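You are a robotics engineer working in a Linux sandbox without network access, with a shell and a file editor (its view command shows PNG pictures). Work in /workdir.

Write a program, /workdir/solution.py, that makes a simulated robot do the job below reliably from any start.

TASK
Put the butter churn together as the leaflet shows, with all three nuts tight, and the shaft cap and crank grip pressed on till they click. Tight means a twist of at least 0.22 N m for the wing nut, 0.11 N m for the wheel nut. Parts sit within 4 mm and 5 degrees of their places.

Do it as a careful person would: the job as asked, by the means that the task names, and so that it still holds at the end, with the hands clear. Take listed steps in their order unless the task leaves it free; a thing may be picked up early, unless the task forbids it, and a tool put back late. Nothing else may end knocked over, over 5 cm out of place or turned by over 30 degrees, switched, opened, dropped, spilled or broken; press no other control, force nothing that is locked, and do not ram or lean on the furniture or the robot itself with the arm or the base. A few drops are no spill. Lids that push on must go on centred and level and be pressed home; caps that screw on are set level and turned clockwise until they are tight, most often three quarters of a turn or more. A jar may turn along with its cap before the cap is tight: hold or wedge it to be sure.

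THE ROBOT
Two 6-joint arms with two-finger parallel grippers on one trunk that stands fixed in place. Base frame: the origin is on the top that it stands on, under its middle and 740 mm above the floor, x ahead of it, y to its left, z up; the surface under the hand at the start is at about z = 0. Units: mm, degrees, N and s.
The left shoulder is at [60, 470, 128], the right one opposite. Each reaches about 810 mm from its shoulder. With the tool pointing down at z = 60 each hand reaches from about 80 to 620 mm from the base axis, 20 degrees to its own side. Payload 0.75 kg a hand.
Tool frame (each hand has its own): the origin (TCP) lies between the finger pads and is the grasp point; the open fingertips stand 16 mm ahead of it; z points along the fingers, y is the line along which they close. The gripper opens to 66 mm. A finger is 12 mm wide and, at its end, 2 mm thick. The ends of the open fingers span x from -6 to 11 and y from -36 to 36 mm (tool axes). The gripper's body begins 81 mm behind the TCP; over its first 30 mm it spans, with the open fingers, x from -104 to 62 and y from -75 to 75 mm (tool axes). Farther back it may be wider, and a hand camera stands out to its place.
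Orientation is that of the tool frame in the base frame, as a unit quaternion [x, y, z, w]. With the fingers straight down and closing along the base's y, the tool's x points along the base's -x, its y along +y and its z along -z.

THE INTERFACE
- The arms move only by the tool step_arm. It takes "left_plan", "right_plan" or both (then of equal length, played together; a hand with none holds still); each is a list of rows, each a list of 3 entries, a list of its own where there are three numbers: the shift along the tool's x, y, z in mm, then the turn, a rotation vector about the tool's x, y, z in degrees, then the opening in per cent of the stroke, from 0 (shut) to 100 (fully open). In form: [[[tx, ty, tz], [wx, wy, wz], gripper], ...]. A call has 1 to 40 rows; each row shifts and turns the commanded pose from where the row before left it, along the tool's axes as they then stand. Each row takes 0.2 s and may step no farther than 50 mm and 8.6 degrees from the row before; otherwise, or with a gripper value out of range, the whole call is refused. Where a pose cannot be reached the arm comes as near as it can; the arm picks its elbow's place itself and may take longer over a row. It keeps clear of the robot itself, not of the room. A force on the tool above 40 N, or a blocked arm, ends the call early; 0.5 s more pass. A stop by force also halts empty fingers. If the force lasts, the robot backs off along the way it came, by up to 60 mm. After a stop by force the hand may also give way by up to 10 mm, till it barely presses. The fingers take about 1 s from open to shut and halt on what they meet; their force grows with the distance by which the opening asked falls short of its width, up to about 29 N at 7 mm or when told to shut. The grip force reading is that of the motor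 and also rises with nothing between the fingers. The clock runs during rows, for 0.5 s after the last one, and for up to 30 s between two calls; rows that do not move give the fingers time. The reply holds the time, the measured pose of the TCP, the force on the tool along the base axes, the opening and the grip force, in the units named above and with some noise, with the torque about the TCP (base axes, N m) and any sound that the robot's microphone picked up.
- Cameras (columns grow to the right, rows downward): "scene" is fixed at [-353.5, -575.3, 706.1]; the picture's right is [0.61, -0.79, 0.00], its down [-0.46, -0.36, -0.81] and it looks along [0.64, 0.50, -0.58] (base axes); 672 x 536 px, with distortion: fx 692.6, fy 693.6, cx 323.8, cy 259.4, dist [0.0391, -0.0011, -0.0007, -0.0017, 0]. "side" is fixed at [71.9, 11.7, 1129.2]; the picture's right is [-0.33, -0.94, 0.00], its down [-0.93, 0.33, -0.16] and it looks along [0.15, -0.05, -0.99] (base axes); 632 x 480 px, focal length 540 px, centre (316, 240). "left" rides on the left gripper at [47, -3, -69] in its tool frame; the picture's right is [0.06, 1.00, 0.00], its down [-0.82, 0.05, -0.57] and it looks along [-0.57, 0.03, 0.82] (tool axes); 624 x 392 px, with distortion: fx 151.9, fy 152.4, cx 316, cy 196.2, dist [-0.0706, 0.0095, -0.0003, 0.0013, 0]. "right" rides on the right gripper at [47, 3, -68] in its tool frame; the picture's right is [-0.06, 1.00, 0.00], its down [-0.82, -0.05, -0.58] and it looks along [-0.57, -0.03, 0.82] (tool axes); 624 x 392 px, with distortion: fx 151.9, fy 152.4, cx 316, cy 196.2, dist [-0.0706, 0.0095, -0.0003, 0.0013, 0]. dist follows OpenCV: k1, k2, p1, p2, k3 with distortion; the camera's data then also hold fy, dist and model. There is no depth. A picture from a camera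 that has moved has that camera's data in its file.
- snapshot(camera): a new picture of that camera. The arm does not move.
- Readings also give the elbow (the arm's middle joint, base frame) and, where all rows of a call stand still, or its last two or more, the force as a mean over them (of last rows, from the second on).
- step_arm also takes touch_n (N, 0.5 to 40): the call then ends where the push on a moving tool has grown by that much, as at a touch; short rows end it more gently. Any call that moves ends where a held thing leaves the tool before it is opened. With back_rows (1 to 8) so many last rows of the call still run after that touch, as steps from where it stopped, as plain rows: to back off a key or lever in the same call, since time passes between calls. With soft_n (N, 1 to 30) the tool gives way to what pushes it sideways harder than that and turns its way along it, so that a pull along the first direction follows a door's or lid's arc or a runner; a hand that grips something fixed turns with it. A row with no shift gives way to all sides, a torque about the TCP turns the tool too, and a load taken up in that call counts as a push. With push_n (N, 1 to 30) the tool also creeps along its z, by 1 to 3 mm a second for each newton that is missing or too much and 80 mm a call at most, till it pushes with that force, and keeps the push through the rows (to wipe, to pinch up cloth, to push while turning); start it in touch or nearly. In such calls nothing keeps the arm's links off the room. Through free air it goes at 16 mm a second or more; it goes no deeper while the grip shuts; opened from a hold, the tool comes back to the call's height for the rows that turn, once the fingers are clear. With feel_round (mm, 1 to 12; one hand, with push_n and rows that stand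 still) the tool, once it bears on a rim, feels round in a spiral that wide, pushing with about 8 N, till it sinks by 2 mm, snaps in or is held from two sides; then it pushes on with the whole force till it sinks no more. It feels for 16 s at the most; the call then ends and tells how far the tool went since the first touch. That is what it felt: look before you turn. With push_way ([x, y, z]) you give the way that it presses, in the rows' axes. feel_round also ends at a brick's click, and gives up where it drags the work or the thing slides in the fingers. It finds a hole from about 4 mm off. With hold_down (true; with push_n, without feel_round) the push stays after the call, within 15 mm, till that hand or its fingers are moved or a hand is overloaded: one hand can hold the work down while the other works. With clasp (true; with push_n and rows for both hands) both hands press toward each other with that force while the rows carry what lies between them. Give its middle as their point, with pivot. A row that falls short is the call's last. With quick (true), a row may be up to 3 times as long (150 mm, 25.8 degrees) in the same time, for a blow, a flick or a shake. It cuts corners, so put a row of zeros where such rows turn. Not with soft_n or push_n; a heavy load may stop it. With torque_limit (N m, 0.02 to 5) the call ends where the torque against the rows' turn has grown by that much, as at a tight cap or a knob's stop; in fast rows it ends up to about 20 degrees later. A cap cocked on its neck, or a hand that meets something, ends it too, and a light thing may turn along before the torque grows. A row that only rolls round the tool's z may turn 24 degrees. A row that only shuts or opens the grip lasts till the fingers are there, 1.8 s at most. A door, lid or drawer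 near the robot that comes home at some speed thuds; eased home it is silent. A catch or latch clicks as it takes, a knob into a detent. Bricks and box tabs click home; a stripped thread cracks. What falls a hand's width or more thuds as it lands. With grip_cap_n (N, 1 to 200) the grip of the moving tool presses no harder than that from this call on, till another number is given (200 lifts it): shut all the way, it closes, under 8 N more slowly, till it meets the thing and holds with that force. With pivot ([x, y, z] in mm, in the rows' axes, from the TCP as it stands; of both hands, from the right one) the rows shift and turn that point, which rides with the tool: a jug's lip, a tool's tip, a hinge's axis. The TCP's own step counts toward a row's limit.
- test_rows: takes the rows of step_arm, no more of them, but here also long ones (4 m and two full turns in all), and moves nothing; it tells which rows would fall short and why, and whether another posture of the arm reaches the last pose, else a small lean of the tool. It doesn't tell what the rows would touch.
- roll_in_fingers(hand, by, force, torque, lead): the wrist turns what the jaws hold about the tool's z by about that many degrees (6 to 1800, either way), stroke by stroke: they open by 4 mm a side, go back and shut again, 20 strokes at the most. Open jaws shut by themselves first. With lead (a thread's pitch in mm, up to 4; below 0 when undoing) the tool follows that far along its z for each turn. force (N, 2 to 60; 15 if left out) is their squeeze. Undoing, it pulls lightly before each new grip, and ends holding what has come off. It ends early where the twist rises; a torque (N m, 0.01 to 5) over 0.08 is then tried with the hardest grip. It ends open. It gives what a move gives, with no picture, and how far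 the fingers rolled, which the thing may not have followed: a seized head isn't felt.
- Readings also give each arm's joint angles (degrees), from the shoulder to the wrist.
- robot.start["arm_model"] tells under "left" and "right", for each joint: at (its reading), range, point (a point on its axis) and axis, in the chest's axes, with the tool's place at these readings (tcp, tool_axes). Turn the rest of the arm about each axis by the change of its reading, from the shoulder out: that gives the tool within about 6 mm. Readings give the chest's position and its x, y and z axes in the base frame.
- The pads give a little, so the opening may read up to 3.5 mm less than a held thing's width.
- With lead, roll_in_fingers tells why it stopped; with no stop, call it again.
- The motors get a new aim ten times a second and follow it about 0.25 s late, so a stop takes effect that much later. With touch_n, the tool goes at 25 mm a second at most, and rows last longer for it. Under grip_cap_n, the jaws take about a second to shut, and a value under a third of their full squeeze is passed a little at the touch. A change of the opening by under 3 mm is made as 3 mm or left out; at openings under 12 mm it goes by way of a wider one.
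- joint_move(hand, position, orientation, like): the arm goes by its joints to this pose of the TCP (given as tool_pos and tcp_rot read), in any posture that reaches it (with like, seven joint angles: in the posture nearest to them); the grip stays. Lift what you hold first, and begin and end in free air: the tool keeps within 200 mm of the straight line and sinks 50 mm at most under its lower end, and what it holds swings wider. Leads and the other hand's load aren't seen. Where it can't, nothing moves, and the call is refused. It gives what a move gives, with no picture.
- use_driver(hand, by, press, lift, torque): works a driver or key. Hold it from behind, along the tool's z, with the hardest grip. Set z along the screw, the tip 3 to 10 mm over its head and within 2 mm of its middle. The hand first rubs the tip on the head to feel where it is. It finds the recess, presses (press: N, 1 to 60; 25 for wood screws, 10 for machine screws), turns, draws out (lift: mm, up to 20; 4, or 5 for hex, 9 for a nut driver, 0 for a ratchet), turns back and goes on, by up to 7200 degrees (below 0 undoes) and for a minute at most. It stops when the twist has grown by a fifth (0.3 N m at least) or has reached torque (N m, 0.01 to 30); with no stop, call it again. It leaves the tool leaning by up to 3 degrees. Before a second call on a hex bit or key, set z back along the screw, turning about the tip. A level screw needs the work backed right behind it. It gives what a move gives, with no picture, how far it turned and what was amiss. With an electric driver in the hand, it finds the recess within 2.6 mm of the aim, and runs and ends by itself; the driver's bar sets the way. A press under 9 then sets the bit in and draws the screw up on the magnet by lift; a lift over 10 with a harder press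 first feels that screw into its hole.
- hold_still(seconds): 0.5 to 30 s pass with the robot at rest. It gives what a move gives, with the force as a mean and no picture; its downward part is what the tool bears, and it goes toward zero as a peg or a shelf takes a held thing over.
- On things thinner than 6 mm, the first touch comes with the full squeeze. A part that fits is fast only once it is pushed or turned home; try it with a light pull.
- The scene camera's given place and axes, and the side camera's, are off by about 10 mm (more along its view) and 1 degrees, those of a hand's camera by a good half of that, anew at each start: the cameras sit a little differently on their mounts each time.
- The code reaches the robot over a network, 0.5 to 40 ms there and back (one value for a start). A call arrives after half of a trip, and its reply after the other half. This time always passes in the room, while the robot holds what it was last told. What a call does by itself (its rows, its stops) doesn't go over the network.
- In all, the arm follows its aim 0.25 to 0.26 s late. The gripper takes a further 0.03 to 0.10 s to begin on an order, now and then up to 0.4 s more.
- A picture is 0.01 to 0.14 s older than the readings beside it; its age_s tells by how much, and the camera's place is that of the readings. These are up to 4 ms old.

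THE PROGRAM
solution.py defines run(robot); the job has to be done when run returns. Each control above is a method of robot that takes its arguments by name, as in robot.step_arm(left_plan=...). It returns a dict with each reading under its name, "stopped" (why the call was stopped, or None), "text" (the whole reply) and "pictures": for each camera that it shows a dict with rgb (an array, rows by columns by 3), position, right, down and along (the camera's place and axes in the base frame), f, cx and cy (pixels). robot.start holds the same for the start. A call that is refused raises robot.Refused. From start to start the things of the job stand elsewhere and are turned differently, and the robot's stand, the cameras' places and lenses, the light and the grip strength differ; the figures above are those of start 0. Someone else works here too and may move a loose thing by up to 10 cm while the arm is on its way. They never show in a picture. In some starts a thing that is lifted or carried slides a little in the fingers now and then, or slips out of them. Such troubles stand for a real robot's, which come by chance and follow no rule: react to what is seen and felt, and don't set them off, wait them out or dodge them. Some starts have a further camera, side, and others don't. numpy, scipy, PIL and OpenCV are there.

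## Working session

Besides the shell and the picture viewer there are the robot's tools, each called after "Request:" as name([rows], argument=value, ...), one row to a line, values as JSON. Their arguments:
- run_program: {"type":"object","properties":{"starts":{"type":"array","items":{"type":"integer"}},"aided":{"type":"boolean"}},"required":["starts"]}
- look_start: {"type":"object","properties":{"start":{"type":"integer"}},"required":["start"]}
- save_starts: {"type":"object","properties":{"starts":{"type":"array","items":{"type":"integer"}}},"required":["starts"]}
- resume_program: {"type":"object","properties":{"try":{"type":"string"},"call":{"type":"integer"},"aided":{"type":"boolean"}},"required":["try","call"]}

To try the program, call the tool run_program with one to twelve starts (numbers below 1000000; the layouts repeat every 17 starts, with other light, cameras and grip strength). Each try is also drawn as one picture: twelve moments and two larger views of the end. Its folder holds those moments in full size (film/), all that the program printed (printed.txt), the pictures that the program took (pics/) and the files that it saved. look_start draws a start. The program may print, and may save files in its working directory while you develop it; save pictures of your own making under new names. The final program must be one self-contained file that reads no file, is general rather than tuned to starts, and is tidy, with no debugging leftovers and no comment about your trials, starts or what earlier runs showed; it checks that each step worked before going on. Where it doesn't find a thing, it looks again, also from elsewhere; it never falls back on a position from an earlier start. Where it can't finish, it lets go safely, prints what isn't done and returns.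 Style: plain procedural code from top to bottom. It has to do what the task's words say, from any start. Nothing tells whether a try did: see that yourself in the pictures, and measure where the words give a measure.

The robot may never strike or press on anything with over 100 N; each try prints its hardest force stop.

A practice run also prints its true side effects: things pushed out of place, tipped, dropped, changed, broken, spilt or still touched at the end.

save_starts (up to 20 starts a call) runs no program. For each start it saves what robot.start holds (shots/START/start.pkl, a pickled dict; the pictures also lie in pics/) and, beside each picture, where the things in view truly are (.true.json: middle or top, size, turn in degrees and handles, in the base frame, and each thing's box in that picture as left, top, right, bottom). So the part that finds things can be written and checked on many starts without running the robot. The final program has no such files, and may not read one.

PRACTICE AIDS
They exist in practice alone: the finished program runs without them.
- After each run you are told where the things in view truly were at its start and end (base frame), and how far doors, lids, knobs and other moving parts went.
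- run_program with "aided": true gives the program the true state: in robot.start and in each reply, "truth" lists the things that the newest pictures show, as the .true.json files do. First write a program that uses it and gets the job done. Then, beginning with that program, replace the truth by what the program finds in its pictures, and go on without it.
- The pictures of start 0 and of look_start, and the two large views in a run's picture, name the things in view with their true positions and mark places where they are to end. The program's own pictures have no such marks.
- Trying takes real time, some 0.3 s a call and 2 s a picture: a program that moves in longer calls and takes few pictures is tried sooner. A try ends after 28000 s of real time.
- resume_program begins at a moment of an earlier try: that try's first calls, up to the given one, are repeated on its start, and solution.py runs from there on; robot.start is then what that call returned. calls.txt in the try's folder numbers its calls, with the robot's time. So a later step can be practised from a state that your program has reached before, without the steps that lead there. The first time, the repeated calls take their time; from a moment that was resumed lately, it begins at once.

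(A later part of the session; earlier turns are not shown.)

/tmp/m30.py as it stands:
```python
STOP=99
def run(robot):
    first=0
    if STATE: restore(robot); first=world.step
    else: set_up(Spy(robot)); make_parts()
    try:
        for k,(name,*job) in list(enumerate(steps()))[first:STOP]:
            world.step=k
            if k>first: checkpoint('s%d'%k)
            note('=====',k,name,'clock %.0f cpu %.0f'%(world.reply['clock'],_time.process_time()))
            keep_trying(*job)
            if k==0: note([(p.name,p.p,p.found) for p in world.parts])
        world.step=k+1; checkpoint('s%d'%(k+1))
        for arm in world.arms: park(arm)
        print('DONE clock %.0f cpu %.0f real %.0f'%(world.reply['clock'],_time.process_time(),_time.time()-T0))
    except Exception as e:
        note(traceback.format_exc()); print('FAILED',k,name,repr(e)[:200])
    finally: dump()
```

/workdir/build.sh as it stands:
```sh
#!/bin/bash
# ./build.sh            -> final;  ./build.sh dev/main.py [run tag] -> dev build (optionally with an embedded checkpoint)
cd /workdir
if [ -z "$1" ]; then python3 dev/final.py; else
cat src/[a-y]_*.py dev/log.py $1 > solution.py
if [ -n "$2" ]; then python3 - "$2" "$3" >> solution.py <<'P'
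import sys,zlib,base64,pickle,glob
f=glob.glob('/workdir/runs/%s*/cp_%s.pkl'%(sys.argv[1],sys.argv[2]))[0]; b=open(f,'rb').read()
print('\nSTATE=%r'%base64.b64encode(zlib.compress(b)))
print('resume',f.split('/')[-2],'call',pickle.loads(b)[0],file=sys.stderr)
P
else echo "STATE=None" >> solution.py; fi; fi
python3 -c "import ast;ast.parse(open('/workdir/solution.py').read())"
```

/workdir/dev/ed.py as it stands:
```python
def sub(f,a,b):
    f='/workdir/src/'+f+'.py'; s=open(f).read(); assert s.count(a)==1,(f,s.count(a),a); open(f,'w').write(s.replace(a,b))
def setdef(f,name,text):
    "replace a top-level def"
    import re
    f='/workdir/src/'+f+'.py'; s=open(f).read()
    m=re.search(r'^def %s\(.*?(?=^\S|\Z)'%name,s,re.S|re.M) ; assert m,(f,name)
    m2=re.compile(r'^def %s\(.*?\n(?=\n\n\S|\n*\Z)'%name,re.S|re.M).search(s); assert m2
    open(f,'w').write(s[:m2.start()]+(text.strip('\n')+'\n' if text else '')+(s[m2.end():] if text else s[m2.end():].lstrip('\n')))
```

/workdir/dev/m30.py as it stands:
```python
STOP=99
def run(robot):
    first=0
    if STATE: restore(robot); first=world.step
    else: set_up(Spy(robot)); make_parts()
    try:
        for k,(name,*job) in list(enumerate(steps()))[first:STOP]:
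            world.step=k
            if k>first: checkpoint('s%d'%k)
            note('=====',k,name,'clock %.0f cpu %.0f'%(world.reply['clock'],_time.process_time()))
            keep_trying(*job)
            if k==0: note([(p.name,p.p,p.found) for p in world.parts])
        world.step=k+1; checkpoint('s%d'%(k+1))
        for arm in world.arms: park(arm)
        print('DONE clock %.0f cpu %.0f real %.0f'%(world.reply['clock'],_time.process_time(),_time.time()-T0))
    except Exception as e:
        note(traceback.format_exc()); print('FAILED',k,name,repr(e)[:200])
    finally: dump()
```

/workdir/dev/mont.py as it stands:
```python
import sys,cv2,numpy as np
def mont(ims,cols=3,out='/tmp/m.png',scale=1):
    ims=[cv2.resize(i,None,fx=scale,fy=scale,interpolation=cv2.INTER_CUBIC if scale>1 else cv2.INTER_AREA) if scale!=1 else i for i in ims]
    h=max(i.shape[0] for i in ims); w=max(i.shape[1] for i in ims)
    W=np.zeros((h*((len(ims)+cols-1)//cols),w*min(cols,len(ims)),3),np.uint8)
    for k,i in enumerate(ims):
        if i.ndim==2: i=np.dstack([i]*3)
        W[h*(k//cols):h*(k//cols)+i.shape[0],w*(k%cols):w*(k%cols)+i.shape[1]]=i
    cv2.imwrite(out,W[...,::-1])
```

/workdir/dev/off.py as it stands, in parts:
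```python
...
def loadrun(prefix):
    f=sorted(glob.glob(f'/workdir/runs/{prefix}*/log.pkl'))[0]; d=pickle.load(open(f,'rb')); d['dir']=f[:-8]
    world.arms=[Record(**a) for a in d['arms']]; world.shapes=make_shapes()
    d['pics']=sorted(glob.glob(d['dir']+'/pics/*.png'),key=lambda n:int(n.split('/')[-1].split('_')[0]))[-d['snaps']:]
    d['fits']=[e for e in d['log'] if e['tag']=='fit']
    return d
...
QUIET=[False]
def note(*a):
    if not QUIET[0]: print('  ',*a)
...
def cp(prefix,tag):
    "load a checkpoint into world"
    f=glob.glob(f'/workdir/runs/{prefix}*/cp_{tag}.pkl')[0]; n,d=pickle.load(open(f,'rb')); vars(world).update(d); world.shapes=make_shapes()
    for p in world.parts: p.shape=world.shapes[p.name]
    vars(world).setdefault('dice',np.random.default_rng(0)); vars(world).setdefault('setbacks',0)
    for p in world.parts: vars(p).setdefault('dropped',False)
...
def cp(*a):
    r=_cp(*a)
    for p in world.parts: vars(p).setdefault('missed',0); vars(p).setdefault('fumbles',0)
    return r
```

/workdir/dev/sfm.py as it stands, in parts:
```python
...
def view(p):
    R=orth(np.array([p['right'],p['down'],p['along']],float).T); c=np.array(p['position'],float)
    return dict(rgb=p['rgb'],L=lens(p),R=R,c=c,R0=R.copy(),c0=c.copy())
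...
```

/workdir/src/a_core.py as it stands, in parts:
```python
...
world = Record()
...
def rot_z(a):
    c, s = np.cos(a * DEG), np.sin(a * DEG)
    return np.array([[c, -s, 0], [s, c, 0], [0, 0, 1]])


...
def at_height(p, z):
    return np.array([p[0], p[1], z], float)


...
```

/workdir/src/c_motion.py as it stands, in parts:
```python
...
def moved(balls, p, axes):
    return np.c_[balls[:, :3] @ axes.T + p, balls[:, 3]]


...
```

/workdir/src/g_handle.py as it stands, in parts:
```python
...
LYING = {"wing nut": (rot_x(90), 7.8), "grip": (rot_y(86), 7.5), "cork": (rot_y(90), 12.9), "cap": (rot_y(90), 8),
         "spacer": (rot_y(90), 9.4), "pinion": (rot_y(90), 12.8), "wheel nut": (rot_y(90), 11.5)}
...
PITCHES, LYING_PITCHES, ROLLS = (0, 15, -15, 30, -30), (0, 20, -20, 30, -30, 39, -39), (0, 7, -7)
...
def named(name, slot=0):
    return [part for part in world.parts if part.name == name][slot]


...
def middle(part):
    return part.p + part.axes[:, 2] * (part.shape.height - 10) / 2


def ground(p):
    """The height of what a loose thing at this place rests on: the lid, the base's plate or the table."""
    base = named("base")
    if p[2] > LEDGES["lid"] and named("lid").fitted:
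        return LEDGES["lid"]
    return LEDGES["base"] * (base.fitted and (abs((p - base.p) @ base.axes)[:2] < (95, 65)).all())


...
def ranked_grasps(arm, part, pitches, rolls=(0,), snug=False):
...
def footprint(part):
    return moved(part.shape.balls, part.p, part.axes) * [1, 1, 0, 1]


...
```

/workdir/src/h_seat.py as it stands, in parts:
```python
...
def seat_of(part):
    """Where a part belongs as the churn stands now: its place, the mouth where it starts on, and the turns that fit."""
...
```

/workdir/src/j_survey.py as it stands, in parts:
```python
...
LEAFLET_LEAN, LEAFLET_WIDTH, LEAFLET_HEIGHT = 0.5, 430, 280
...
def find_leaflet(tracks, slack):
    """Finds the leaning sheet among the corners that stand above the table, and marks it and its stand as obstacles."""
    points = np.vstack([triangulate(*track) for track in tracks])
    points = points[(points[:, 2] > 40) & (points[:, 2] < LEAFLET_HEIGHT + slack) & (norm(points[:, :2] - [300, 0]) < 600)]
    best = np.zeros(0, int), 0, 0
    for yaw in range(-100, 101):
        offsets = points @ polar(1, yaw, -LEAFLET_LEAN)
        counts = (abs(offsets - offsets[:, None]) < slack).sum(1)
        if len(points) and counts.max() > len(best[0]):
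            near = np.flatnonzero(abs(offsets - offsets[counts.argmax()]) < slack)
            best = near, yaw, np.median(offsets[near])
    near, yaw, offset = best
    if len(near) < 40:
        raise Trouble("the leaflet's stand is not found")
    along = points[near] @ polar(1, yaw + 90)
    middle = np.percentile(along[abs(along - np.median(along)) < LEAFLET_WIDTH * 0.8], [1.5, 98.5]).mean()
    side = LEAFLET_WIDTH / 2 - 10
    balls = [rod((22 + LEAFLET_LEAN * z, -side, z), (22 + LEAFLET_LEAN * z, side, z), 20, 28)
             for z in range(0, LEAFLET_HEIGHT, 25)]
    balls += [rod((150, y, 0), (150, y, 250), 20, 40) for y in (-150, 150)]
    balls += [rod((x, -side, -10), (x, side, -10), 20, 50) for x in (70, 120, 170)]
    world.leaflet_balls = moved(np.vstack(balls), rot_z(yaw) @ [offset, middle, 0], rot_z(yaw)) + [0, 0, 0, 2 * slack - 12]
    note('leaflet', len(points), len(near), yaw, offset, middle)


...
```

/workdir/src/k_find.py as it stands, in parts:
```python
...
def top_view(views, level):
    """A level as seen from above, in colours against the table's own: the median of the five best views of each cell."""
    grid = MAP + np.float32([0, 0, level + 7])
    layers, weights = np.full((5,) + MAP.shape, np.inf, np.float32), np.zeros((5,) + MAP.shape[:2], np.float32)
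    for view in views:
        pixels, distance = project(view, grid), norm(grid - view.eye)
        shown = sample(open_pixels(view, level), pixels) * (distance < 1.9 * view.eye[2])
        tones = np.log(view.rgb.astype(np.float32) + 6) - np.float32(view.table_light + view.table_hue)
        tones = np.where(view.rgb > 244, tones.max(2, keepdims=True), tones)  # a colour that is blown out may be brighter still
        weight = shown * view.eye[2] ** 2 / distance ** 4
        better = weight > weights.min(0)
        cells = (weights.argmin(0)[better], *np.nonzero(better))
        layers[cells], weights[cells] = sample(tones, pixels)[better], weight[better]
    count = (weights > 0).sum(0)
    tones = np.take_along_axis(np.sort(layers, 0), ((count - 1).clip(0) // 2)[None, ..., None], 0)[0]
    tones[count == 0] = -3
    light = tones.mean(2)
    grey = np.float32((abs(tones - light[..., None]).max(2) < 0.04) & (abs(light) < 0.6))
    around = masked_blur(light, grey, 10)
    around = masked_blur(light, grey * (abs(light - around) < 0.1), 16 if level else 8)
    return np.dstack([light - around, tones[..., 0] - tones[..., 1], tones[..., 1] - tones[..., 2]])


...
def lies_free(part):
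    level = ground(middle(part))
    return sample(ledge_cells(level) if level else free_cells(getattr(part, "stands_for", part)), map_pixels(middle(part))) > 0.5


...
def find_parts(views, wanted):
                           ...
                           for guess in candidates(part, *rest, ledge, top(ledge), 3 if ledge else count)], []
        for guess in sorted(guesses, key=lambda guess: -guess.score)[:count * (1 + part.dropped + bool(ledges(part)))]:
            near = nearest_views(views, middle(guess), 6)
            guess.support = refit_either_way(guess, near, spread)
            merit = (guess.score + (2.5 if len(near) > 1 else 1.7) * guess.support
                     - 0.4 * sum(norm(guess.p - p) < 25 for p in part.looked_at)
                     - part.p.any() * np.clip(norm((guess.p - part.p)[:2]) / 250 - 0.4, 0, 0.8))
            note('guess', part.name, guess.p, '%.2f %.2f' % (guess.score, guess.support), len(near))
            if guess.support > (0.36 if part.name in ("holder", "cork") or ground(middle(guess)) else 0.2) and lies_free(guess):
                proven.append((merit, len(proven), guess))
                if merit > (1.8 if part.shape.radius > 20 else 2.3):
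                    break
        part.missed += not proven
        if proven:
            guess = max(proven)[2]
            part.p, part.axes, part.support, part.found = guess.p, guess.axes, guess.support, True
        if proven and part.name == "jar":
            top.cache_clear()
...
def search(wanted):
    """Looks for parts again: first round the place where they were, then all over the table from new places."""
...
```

```bash
cd /workdir; cat > /tmp/lf.py <<'E'
exec(open('/workdir/dev/off.py').read())
for d in sorted(glob.glob('/workdir/runs/05[578]_start*')):
    try: cp(d.split('/')[-1],'s1')
    except Exception as e: print(d,e); continue
    l=[x for x in open(d+'/notes.txt') if ' leaflet ' in x][-1].split(); yaw,off,mid=map(float,l[-3:])
    R=rot_z(yaw); o=R@[off,mid,0]
    best=max(((((footprint(p)[:,:3]-o)@R)[:,0]+footprint(p)[:,3]).max(),p.name,((p.p-o)@R)[1].round()) for p in world.parts)
    print(d[-12:],'%.0f'%best[0],best[1:],end=' | ')
E
python3 /tmp/lf.py; grep -n "CELL\b *=\|^MAP" src/*.py
```

```text
/workdir/runs/055_start140 list index out of range
/workdir/runs/055_start141 list index out of range
/workdir/runs/055_start142 list index out of range
/workdir/runs/055_start143 list index out of range
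/workdir/runs/055_start144 list index out of range
/workdir/runs/055_start145 list index out of range
/workdir/runs/055_start146 list index out of range
/workdir/runs/055_start147 list index out of range
/workdir/runs/055_start148 list index out of range
/workdir/runs/055_start149 list index out of range
/workdir/runs/055_start150 list index out of range
/workdir/runs/055_start151 list index out of range
057_start152 144 ('paddle', np.float64(343.0)) | 057_start153 5 ('spacer', np.float64(-316.0)) | 057_start154 18 ('wing nut', np.float64(-474.0)) | 057_start156 171 ('wing nut', np.float64(-283.0)) | 057_start157 35 ('paddle', np.float64(480.0)) | 057_start158 101 ('paddle', np.float64(319.0)) | 057_start159 56 ('paddle', np.float64(284.0)) | 057_start160 31 ('wheel nut', np.float64(-275.0)) | 057_start161 -46 ('paddle', np.float64(358.0)) | 057_start162 127 ('wheel', np.float64(-396.0)) | 057_start163 65 ('paddle', np.float64(418.0)) | 057_start164 147 ('wing nut', np.float64(-389.0)) | 058_start165 40 ('wing nut', np.float64(-309.0)) | 058_start166 43 ('paddle', np.float64(328.0)) | 058_start167 70 ('wing nut', np.float64(-311.0)) | 058_start168 66 ('paddle', np.float64(286.0)) | 058_start169 149 ('paddle', np.float64(339.0)) | 058_start170 -23 ('spacer', np.float64(-316.0)) | 058_start171 27 ('wing nut', np.float64(-467.0)) | 058_start173 157 ('spacer', np.float64(-385.0)) | 058_start174 29 ('paddle', np.float64(477.0)) | 058_start175 101 ('paddle', np.float64(317.0)) | 058_start176 55 ('wheel nut', np.float64(-279.0)) | 058_start177 31 ('paddle', np.float64(302.0)) | src/b_calib.py:3:CELL = 2.5
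src/b_calib.py:4:MAP_CORNER = np.array([-420.0, -760.0])
src/b_calib.py:5:MAP = np.dstack(np.meshgrid(np.arange(MAP_CORNER[0], 800, CELL), np.arange(MAP_CORNER[1], 760, CELL), [0.0],
```

```bash
cd /workdir; cat > /tmp/e.py <<'E'
exec(open('/workdir/dev/ed.py').read())
sub('j_survey','''    world.leaflet_balls = moved(np.vstack(balls), rot_z(yaw) @ [offset, middle, 0], rot_z(yaw)) + [0, 0, 0, 2 * slack - 12]
    note('leaflet', len(points), len(near), yaw, offset, middle)
''','''    world.leaflet = rot_z(yaw) @ [offset, middle, 0], rot_z(yaw)
    world.leaflet_balls = moved(np.vstack(balls), *world.leaflet) + [0, 0, 0, 2 * slack - 12]
    note('leaflet', len(points), len(near), yaw, offset, middle)


def behind_leaflet(eye, points):
    """Whether the sheet stands between an eye and these points."""
    eye, points = ((p - world.leaflet[0]) @ world.leaflet[1] for p in (eye, points))
    near, far = (p @ [1, 0, -LEAFLET_LEAN] + 15 for p in (eye, points))
    crossing = eye + (points - eye) * (near / np.minimum(near - far, -1e-6))[..., None]
    return (near < 0) & (far > 0) & (abs(crossing[..., 1]) < LEAFLET_WIDTH / 2 + 10) & (crossing[..., 2] < LEAFLET_HEIGHT)
''')
sub('k_find','''(distance < 1.9 * view.eye[2])
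''','''(distance < 1.9 * view.eye[2]) * ~behind_leaflet(view.eye, grid)
''')
sub('k_find','''            if guess.support > (0.36 if part.name in ("holder", "cork") or ground(middle(guess)) else 0.2) and lies_free(guess):
''','''            least = 0.2 + 0.16 * (part.name in ("holder", "cork") or ground(middle(guess)) > 0 and guess.score < 0.5)
            if guess.support > least and lies_free(guess):
''')
E
python3 /tmp/e.py; cat >> dev/off.py <<'E'
def set_leaflet(prefix):
    f=sorted(glob.glob(f'/workdir/runs/{prefix}*/notes.txt'))[0]
    l=[x for x in open(f) if ' leaflet ' in x][-1].split(); yaw,off,mid=map(float,l[-3:]); world.leaflet=rot_z(yaw)@[off,mid,0],rot_z(yaw)
_cp2=cp
def cp(*a):
    r=_cp2(*a); set_leaflet(a[0]); return r
E
cat dev/t80.py; python3 dev/t110.py 0 & python3 dev/t110.py 1; wait
```

```text
exec(open('/workdir/dev/off.py').read())
import re,os
QUIET[0]=True
KINDS=sys.argv[1].split(',')
for run in sys.argv[2:]:
    run=os.path.basename(run)
    try:
        d=loadrun(run); F=[e for e in d['log'] if e['tag']=='find']; V=[]
        for e in F:
            if e['call']==F[0]['call']:
                v=unpack(d,e['view']); find_table(v); V.append(v)
        cp(run,'s1')
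    except Exception as ex: print(run,'skip',repr(ex)[:50]); continue
    for v in V: v.arm=armof(v.arm.name)
    N=open('/workdir/runs/%s/notes.txt'%run).read(); out=run
    W=[p for p in world.parts if p.name in KINDS]; old=[p.p for p in W]
    for p in W: p.p=np.zeros(3); p.looked_at=[]; p.dropped=False
    G=[]; note=lambda *a:G.append(a)
    find_parts(V,W)
    for p,o in zip(W,old):
        m=re.search(r'examine %s .*<at\((-?\d+),(-?\d+)\)'%p.name,N); t=np.array([float(m[1]),float(m[2])]) if m else o[:2]
        g=[a for a in G if a[0]=='guess' and a[1]==p.name]; rank=[n for n,a in enumerate(g) if norm(a[2][:2]-t)<22]
        out+=' | %s %s old %3.0f new %3.0f rank %s %s'%(p.name[:5],p.found,norm(o[:2]-t),norm(p.p[:2]-t),rank[:1],g[rank[0]][3] if rank else '')
    print(out,flush=True)
058_start175 pinion (83,47) up 10 -> True [340.86  18.67  10.15] [ 0.1  -0.05  0.99] rel [-84.79 -50.34  18.11] 17.2s
       [((338, 11, 24), '0.64 0.24', 3), ((342, 17, 27), '0.62 0.35', 3), ((341, 19, 10), '0.57 0.41', 3), ((342, 18, 26), '0.57 0.39', 3), ((248, 274, 13), '0.28 0.21', 2)]
058_start177 wing nut (-88,33) up 34 -> True [331.28  34.13  10.65] [0. 0. 1.] rel [-87.7   32.62  16.3 ] 28.4s
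       [((331, 34, 11), '0.54 0.39', 6), ((333, 30, 21), '0.39 0.23', 6), ((335, 27, 19), '0.32 0.24', 6), ((298, 115, 139), '0.21 0.09', 6), ((305, 131, 146), '0.09 0.06', 6)]
058_start166 wing nut (-58,3) t16 lid 10 -> True [284.66 141.31 140.77] [-0.01 -0.17  0.99] rel [ 58.18  -4.62 146.34] 19.3s
       [((465, 314, 0), '0.70 0.06', 2), ((466, 314, 13), '0.70 0.04', 1), ((473, 312, 8), '0.58 0.11', 2), ((285, 141, 141), '0.55 0.26', 6), ((279, 140, 152), '0.50 0.19', 6)]
058_start174 wing nut (-90,-21) t157 10 -> False [247.54 142.44 200.  ] [0. 0. 1.] rel [ 71.51  -0.86 205.65] 19.0s
       [((222, 158, 10), '0.35 0.19', 2), ((215, 158, 22), '0.26 0.20', 2), ((215, 155, 18), '0.19 0.25', 2), ((268, 1, 139), '0.12 0.28', 1), ((262, -1, 147), '0.11 0.00', 0)]
058_start169 wing nut (-71,-27) 10 -> True [222.46 139.86  10.71] [0. 0. 1.] rel [70.11 27.68 16.36] 13.7s
       [((222, 140, 11), '0.50 0.52', 4)]
058_start165 wing nut table 346,-201 10 -> False [361.87  61.47 200.  ] [-0.25 -0.97 -0.  ] rel [-76.17   4.02 200.  ] 14.6s
       [((345, -182, 0), '0.29 0.00', 0), ((345, -187, 13), '0.22 0.00', 0), ((341, -186, 8), '0.18 0.00', 0), ((299, 108, 138), '0.09 0.08', 4), ((322, 115, 139), '0.08 0.00', 0)]
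058_start169 wing nut (87,-33) 10 -> True [266.68 -11.33  10.88] [0. 0. 1.] rel [-87.46  31.54  16.53] 18.0s
       [((267, -11, 11), '0.69 0.43', 5), ((262, -8, 24), '0.47 0.23', 5), ((262, -6, 16), '0.38 0.20', 5), ((287, 88, 140), '0.12 0.09', 3), ((237, 69, 139), '0.09 0.14', 5)]
058_start165 wing nut (54,8) t9 lid 10 -> True [293.77 169.84 140.21] [ 0.03 -0.15  0.99] rel [ 54.28   6.59 145.8 ] 11.8s
       [((294, 170, 140), '0.68 0.47', 5)]
058_start167 grip on wheel (-17,-69) 10 -> True [344.14  99.54 139.83] [-0.12  0.22  0.97] rel [-20.22 -48.02 163.07] 13.1s
       [((344, 100, 140), '0.45 0.46', 3), ((346, 117, 10), '0.40 0.41', 3), ((333, 53, 10), '0.27 0.02', 4), ((339, 96, 140), '0.24 0.13', 5), ((363, 91, 17), '0.23 0.37', 2)]
058_start168 no views
058_start173 cap table 310,175 10 -> True [311.95 174.48  14.2 ] [ 0. -0. -1.] rel [ 37.79 -85.65   7.1 ] 8.7s
       [((570, 147, 0), '0.33 0.24', 3), ((567, 146, 14), '0.33 0.15', 3), ((569, 149, 8), '0.28 0.17', 3), ((458, 224, 0), '0.22 0.07', 2), ((458, 225, 14), '0.22 0.07', 2)]
058_start175 wing nut (18,-50) lid 10 -> True [225.16  45.3  139.31] [0. 0. 1.] rel [-18.58  50.47 144.96] 6.6s
       [((225, 45, 139), '0.43 0.57', 5)]
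```

```bash
cd /workdir; K="base,lid,seal,wheel,jar,paddle,cork,holder,grip,pinion,wing nut,spacer,cap,wheel nut"; sed -i 's/vars(p).setdefault(.missed.,0)/vars(p).setdefault("missed",0)/' dev/off.py; (time python3 dev/t80.py "$K" runs/057_start15[2369] > /tmp/a.txt) 2>&1 | grep real & python3 dev/t80.py "$K" runs/057_start15[8] runs/057_start16[234] > /tmp/b.txt; wait; cat /tmp/a.txt /tmp/b.txt | python3 -c "
import sys,re
for l in sys.stdin:
    it=l.split('|'); print(it[0],[x.strip() for x in it[1:] for m in [re.search(r'old +(\d+) new +(\d+)',x)] if abs(int(m[1])-int(m[2]))>4 or 'False' in x])
"
```

```text
real	1m24.902s
057_start152  []
057_start153  []
057_start156  []
057_start159  []
057_start158  []
057_start162  []
057_start163  ['wing  True old   6 new 224 rank [1] 0.77 0.42', 'wing  True old 224 new   6 rank [1] 0.77 0.42']
057_start164  []
```

```bash
cd /workdir; cat dev/t105.py; cat src/l_base.py; sed -n 1,110p src/h_seat.py
```

```text
exec(open('/workdir/dev/off.py').read())
def state(run,step,name,slot,p,zaxis):
    d=loadrun(run); cp(run,step); part=named(name,slot); part.dropped=True; part.found=True
    for q in world.parts: vars(q).setdefault('in_holder',False)
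    return d,part
def report(part):
    t=time.time(); seat=seat_of(part)
    print(part.name,'ground',ground(middle(part)),'can be taken',can_be_taken(part))
    plans=[plan for arm in world.arms for plan in [upright(part) and plan_fitting(arm,part,seat)] if plan]
    print(' direct',[(round(c),a.name,g.pitch) for c,a,g in plans])
    pl=plan_bringing(part,seat)
    print(' bringing',pl and (pl[0].name,pl[1].pitch,pl[1].roll,pl[1].snug,pl[1].width,pl[2],pl[3][:,2]),'%.1fs'%(time.time()-t))
d,part=state('057_start160','s17','grip',0,0,0)
part.p=np.array([379.21,96.14,146.5]); part.axes=rot_z(bearing([-0.91,-0.41]))@rot_y(86); report(part)
d,part=state('054_start128','s8','wing nut',0,0,0)
part.p=np.array([256.34,70.81,139.]); part.axes=np.eye(3); 
for yaw in (0,45,90,135): part.axes=rot_z(yaw); report(part)
d,part=state('057_start156','s12','pinion',0,0,0)
for e in d['fits']:
    if e['call']==1314 or e['call']==1396:
        V=[unpack(d,v) for v in e['views']]
        for v in V: v.arm=armof(v.arm.name)
        last=V
        if e['call']==1314: first=V
for V in (first,last):
    part.p=np.array([458.23,-341.01,0.]); part.axes=np.eye(3); part.shape=world.shapes['pinion']
    s=fit_closely(part,V); print(part.p,part.axes[:,2],s)
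    nut=named('wheel nut'); nut.dropped=True; print('nut',nut.p,fit_closely(nut,V),nut.p,nut.axes[:,2])
    report(part)


# ---------------------------------------------------------------- making room, and drawing the base within reach

WORK_REACH = 465, 500, 515  # how far from a shoulder the hand can stand upright over the shaft, the axle and a stud
TRAIL = 110  # the base swings in behind the stud that it is drawn by, like a trailer of this length


def overreach(p, axes, arm):
    """By how much a base with this pose stands too far from an arm."""
    axle = p + AXLE * np.sign(axes[0, 1]) * axes[:, 1]
    stud = p + STUD * np.sign(axes[:, 0] @ (p - arm.shoulder)) * axes[:, 0]
    return (norm((np.array([p, axle, stud]) - arm.shoulder)[:, :2]) - WORK_REACH).max()


def drawn(p, axes, arm, length):
    """The poses (place, axes, stud) through which the base goes while its nearer stud is drawn toward a shoulder."""
    side = np.sign(axes[:, 0] @ (arm.shoulder - p))
    stud, poses = p + side * STUD * axes[:, 0], []
    way = polar(1, bearing(arm.shoulder - stud))
    for _ in range(int(length / 10)):
        axes = rot_z(10 / TRAIL * np.cross(side * axes[:, 0], way)[2] / DEG) @ axes
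        stud = stud + 10 * way
        poses.append((stud - side * STUD * axes[:, 0], axes, stud))
    return poses


def in_the_way(base, poses):
    """The things that the base, or the hand on its stud, would come too near on this way, and by how much."""
    others = [(part, footprint(part)) for part in world.parts if part.found and part is not base and part.name != "shaft"]
    fixed = np.vstack([TRUNK[TRUNK[:, 2] < 150], world.leaflet_balls[world.leaflet_balls[:, 2] < 60]])
    others.append((None, fixed * [1, 1, 0, 1]))
    near = []
    for part, balls in others:
        gaps = np.array([(box_gap((balls[:, :3] - p) @ axes, (-95, -65, -99), (95, 65, 99)) - balls[:, 3]).min()
                         for p, axes, _ in [(base.p, base.axes, None)] + poses])
        lack = (np.minimum(gaps[0] - 1, 10 + 0.5 * np.arange(len(gaps))) - gaps).max()
        if part and part.name == "holder":
            lack = max([lack] + [60 - norm(stud - part.p) for _, _, stud in poses])
        if lack > 0:
            near.append((part, lack))
    return near


def shaft_pitch(p):
    """How far the hand that takes the shaft must lean to bring it over this place."""
    arm = nearest_arm(named("shaft").p)
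    out = bearing(p - arm.shoulder)
    return next((pitch for pitch in range(0, 45, 5) if within_reach(arm, at_height(p, 280), facing(out, pitch), 594)), 200)


def plan_drawing(base):
    """The arm that is to work on the churn, the next pull (arm, length), the base's way, and the parts in that way."""
    plans = []
    for worker, helper in (world.arms, world.arms[::-1]):
        for first in (0, 30, 60, 90, 120):
            poses = drawn(base.p, base.axes, helper, first)
            p, axes = poses[-1][:2] if poses else (base.p, base.axes)
            if first or overreach(p, axes, worker) > 10:
                onward = drawn(p, axes, worker, 400)
                poses += onward[:1 + sum(overreach(*pose[:2], worker) > 0 for pose in onward)]
            near = in_the_way(base, poses)
            cost = sum(1 + 0.5 * lack if part is None or part.name == "holder" else 1 + 0.5 * (part.name == "jar")
                       for part, lack in near)
            cost += len(poses) / 15 + 0.7 * (first > 0) + shaft_pitch(poses[-1][0] if poses else p) / 14
            cost -= 0.5 * (worker is world.worker)
            plans.append((cost, len(plans), worker, (helper, first) if first else (worker, 10 * len(poses)), poses,
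                          [part for part, _ in near if part and part.name != "holder"]))
    note('plans', [(plan[2].name, round(plan[0], 1), plan[3][1], len(plan[4]), [part.name for part in plan[5]]) for plan in sorted(plans)[:4]])
    return min(plans)[2:]


def pull_base(arm, base, length):
    """Draws the base toward the arm's shoulder by its nearer stud."""
    stud = min((base.p + base.axes @ [side * STUD, 0, 85] for side in (1, -1)), key=lambda p: norm(p - arm.shoulder))
    out, balls = bearing(stud - arm.shoulder), things(but=base)
    poses = [(strain_of_pose(arm, stud - PAD * axes[:, 0], axes, 100, 30, balls, 5), pitch, turn, axes)
             for pitch in range(0, 45, 10) for turn in range(-90, 91, 30) for axes in [facing(out + turn, pitch)]]
    poses = [(cost + 0.5 * pitch + 0.1 * abs(turn), turn, pitch, axes) for cost, pitch, turn, axes in poses if cost is not None]
    if not poses:
        raise Trouble("the base cannot be taken hold of")
    axes = min(poses)[3]
    grip = stud - PAD * axes[:, 0]
    make_way(arm)
    set_fingers(arm, 30)
    travel(arm, grip + 100 * UP, axes)
    if refit(base, [look(arm)], 2) < 0.25:
        raise Trouble("the base is not where it was")
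    settle(arm, grip + 90 * UP, axes, 1.5, tries=2)
    move_to(arm, grip)
    set_fingers(arm, 0)
    start, poses = arm.p, drawn(base.p, base.axes, arm, length + 40)
    for _ in range(length // 15 + 4 if arm.opening > 2 else 0):
        left = length - norm((arm.p - start)[:2])
        if left < 5 or shift(arm, polar(-min(left, 25), out) + (start[2] - arm.p[2]) * UP, step=5):
            break
        note('pull', arm.p - start, arm.force)
    relax(arm)
    set_fingers(arm, 30)
    base.p, base.axes, _ = poses[np.clip(int(norm((arm.p - start)[:2]) / 10 - 0.5), 0, len(poses) - 1)]
    move_to(arm, arm.p + 95 * UP)
    views = look_round(arm, base.p + 30 * UP, 260, (60, 72), (0,))
    base.found = refit(base, views, 9) > 0.3
    note('pulled', base.found, base.p, seen('base'))


def place_base():
    """Draws the base to where one arm can work on it from above, clearing its way first."""
    base = named("base")
    for _ in range(16):
        examine(base)
        world.worker, (arm, length), poses, blocking = plan_drawing(base)
        if not poses:
            return
        way = [np.r_[p + axes @ [x, 0, 0], 85] for p, axes, _ in poses for x in (-45, 45)]
        way = [np.array(way + [np.r_[poses[-1][0], 135]])]
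        while blocking:
            cleared = next((part for part in blocking if clear_away(part, way)), None)
            if cleared is None:
                break
            blocking = [part for part in blocking if part is not cleared]
        pull_base(arm, base, length if length < 110 else 80)
    raise Trouble("the base cannot be brought within reach")


def clear_round_churn():
    """Moves away the parts that no hand could get at once the churn stands."""
    base = named("base")
    stand_ins = [Record(**{**vars(named(name)), "p": base.p + z * UP, "axes": rot_z(lid_yaw()), "found": True})
                 for name, z in (("jar", 10), ("lid", 125))]
    stand_ins.append(Record(**{**vars(named("wheel")), "p": stand_ins[1].p + stand_ins[1].axes @ [0, AXLE, 26]}))
    for part in sorted(world.parts, key=lambda part: -norm(part.p - base.p)):
        if part.name in GRIPS and part.name not in ("jar", "shaft") and norm(part.p - base.p) < 220:
            others = [other for other in world.parts if other.name in ("base", "holder") or other is part]
            everything, world.parts = world.parts, others + stand_ins
            cramped = not can_be_taken(part)
            world.parts = everything
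            if cramped:
                note('cramped', part.name)
                clear_away(part, [np.array([np.r_[base.p, 140]])])


# ---------------------------------------------------------------- putting a part in its place

# Where each part belongs: the part that it sits on, its place in that one's axes (one for each of its kind), and how
# far above its place it first meets something.
PLACES = {
    "jar": ("base", [(0, 0, 10)], 5.5),
    "shaft": ("jar", [(0, 0, 7)], 24.5),
    "paddle": ("shaft", [(0, 0, 30), (0, 0, 60)], None),
    "seal": ("jar", [(0, 0, 101)], 11),
    "lid": ("base", [(0, 0, 125)], 23),
    "wing nut": ("lid", [(STUD, 0, 14), (-STUD, 0, 14)], 12),
    "cork": ("lid", [(0, CORK_HOLE, 2.5)], 11.5),
    "pinion": ("shaft", [(0, 0, 134)], None),
    "cap": ("shaft", [(0, 0, 151)], None),
    "spacer": ("lid", [(0, AXLE, 14)], 41),
    "wheel": ("lid", [(0, AXLE, 26)], 29),
    "wheel nut": ("lid", [(0, AXLE, 47)], 12),
    "grip": ("wheel", [(CRANK, 0, 13)], 14),
}
SHAFT_LENGTH = 157.5
NUTS = ("wing nut", "wheel nut")
# The steps in degrees by which parts that fit only in certain turns are twisted where they stall.
TWISTS = {"lid": 0.8, "paddle": 3, "pinion": 3.5, "wheel": 2.3}
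# The parts that may feel round for their mouth; the grip would only push the wheel round.
FELT_FOR = NUTS + ("cork", "pinion", "cap", "spacer")
# How far beside the place that was seen each further try is aimed, in the part's axes.
NUDGES = 1.2 * np.array([[0, 0, 0], [0, 0, 0], [1, 0, 0], [-1, 0, 0], [0, 1, 0], [0, -1, 0]])


def lid_yaw():
    """The lid's turn on the studs that has its axle on the far side."""
    axes = named("base").axes
    return bearing(axes[:, 0]) + 180 * (axes[0, 1] < 0)


def seat_of(part):
    """Where a part belongs as the churn stands now: its place, the mouth where it starts on, and the turns that fit."""
    host, places, entry = PLACES[part.name]
    host, shaft = named(host), named("shaft")
    p = host.p + host.axes @ places[part.slot]
    mouth = shaft.p + SHAFT_LENGTH * shaft.axes[:, 2] if entry is None or part.name == "lid" else p + entry * UP
    if part.name == "lid":
        yaws = [lid_yaw(), lid_yaw() + 180]
    elif part.name in ("paddle", "pinion"):
        yaws = bearing(shaft.axes[:, 0]) + np.arange(0, 360, 90)
    elif part.name == "wheel":
        pinion = named("pinion")
        line = bearing(p - pinion.p)
        tooth = wrap(bearing(pinion.axes[:, 0]) + 18 - line, 36)
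        yaws = line - tooth * 10 / 32 + 11.25 * np.array([8, -8, 6, -6, 4, -4, 2, -2, 0])
    else:
        yaws = range(0, 360, 15)
    return Record(p=p, mouth=mouth, turns=[rot_z(yaw) for yaw in yaws])


def best_turn(arm, part, grasp, seat, balls):
    """The cost and the axes of the handiest turn in which a grasp can bring the part to its seat, or None."""
    lowest = at_height(seat.p, release_level(part, seat))
    rise = max(seat.mouth[2] + 15 - lowest[2], grasp.rise + 10, {"jar": 150, "shaft": 125, "seal": 80}.get(part.name, 0))
    costs = [strain_of_pose(arm, *holding_pose(grasp, lowest, axes), rise, grasp.opening, balls, 0.5) for axes in seat.turns]
    extra = 100 if part.name == "lid" else 1.5 if part.name == "wheel" else 0
    return min(((cost + extra * n, n, seat.turns[n]) for n, cost in enumerate(costs) if cost is not None), default=None)


def release_level(part, seat):
    """The paddles slide the last of their way down the shaft by themselves."""
    return max(seat.p[2], 94) if part.name == "paddle" else seat.p[2]


def plan_fitting(arm, part, seat):
    """A grasp that suits both ends of the part's way: its cost, the arm and the grasp; or None."""
    pitches = (0,) if part.name in NUTS else PITCHES + (40,) * (part.name == "shaft")
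    balls, best = things(but=part), None
    for grasp in ranked_grasps(arm, part, pitches):
        if best and best[0] < grasp.cost + 2:
            break
        turn = best_turn(arm, part, grasp, seat, balls)
        if turn and (best is None or turn[0] + grasp.cost < best[0]):
            best = turn[0] + grasp.cost, arm, grasp
    return best


def plan_bringing(part, seat):
    """A plan for setting a part down nearer to being fitted: upright and handy if it can be, else at least elsewhere."""
    spots = free_spots(part, [np.array([np.r_[named("base").p, 110]])])
    handy = [spot for spot in spots if norm((spot - world.worker.shoulder)[:2]) < 560]
    away = [spot for spot in sorted(spots, key=lambda spot: norm(spot - world.worker.shoulder)) if norm(spot - part.p) > 50]
    return (plan_shifting(part, handy, lambda rest: upright(rest) and plan_fitting(world.worker, rest, seat))
            or plan_shifting(part, away, upright) or plan_shifting(part, away, can_be_taken)
            or plan_shifting(part, world.dice.permutation(away)) or plan_shifting(part, away, can_be_taken, snug=True))


def fetch(part, seat):
    """Takes the part with the hand that can best put it on; first brings it within reach, or stands it up, if need be."""
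    for _ in range(5):
        examine(part)
        if not (ground(middle(part)) or part.in_holder or can_be_taken(part)) and make_room(part):
            continue
        plans = [plan for arm in world.arms for plan in [part.axes[2, 2] > 0.99 and plan_fitting(arm, part, seat)] if plan]
        if plans:
            _, arm, grasp = min(plans, key=lambda plan: plan[0])
            take(arm, part, grasp)
            return arm
        plan = plan_bringing(part, seat)
        if not plan:
            part.found = part.in_holder or is_started(part, seat)  # something else may have been taken for it
            part.looked_at.append(part.p)
            break
```

```bash
cd /workdir; cat > dev/t111.py <<'E'
exec(open('/workdir/dev/off.py').read())
QUIET[0]=True
# which resting places round the churn can be picked from?
run=sys.argv[1]; d=loadrun(run); cp(run,'s9'); part=named('wing nut',1); part.dropped=True; part.found=True
base=named('base'); seat=seat_of(part); rng=np.random.default_rng(1)
for pit in ((50,-50),(50,-50,60,-60,70,-70)):
  SNUG_PITCHES=LYING_PITCHES+pit; rng=np.random.default_rng(1); out=[]
  for rel in ((71,27),(-71,27),(71,-27),(-71,-27),(85,15),(-85,-15),(50,50),(-50,-50),(62,40),(-62,40)):
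    for lie in (0,1):
        yaw=rng.uniform(0,360); axes,z=(np.eye(3),0) if not lie else LYING['wing nut']
        part.axes=rot_z(yaw)@axes; c=base.p+base.axes@[*rel,0]; part.p=at_height(c-part.axes[:,2]*(part.shape.height-10)/2*lie,10+z)
        t=time.time(); g=[g for arm in world.arms for g in ranked_grasps(arm,part,SNUG_PITCHES,ROLLS,True)]
        out.append('%s%s:%s'%(rel,'L' if lie else 'U',min([abs(x.pitch) for x in g],default='-')))
  print(pit,' '.join(out),flush=True)
E
python3 dev/t111.py 058_start169 & python3 dev/t111.py 058_start165; wait
```

```text
(50, -50) (71, 27)U:39 (71, 27)L:39 (-71, 27)U:39 (-71, 27)L:39 (71, -27)U:30 (71, -27)L:39 (-71, -27)U:50 (-71, -27)L:- (85, 15)U:39 (85, 15)L:39 (-85, -15)U:39 (-85, -15)L:50 (50, 50)U:- (50, 50)L:30 (-50, -50)U:50 (-50, -50)L:39 (62, 40)U:50 (62, 40)L:39 (-62, 40)U:39 (-62, 40)L:39
(50, -50) (71, 27)U:30 (71, 27)L:39 (-71, 27)U:39 (-71, 27)L:50 (71, -27)U:39 (71, -27)L:30 (-71, -27)U:30 (-71, -27)L:39 (85, 15)U:50 (85, 15)L:39 (-85, -15)U:39 (-85, -15)L:39 (50, 50)U:39 (50, 50)L:30 (-50, -50)U:50 (-50, -50)L:39 (62, 40)U:- (62, 40)L:39 (-62, 40)U:30 (-62, 40)L:39
(50, -50, 60, -60, 70, -70) (71, 27)U:39 (71, 27)L:39 (-71, 27)U:39 (-71, 27)L:39 (71, -27)U:30 (71, -27)L:39 (-71, -27)U:50 (-71, -27)L:- (85, 15)U:39 (85, 15)L:39 (-85, -15)U:39 (-85, -15)L:50 (50, 50)U:- (50, 50)L:30 (-50, -50)U:50 (-50, -50)L:39 (62, 40)U:50 (62, 40)L:39 (-62, 40)U:39 (-62, 40)L:39
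(50, -50, 60, -60, 70, -70) (71, 27)U:30 (71, 27)L:39 (-71, 27)U:39 (-71, 27)L:50 (71, -27)U:39 (71, -27)L:30 (-71, -27)U:30 (-71, -27)L:39 (85, 15)U:50 (85, 15)L:39 (-85, -15)U:39 (-85, -15)L:39 (50, 50)U:39 (50, 50)L:30 (-50, -50)U:50 (-50, -50)L:39 (62, 40)U:- (62, 40)L:39 (-62, 40)U:30 (-62, 40)L:39
```

```bash
cd /workdir; cp -r src old/src_059; ./build.sh dev/m30.py; grep -n "LIMIT" solution.py | head; python3 -c "import ast;ast.parse(open('solution.py').read())"
```

```text
2940:LIMIT=4000; LOG=[]; CALLS=[0]; SNAPS=[0]; T0=_time.time()
3051:    if _time.time()-T0>LIMIT: raise KeyError('TIME LIMIT')
3055:    if _time.time()-T0>LIMIT+200: raise KeyError('TIME LIMIT')
```

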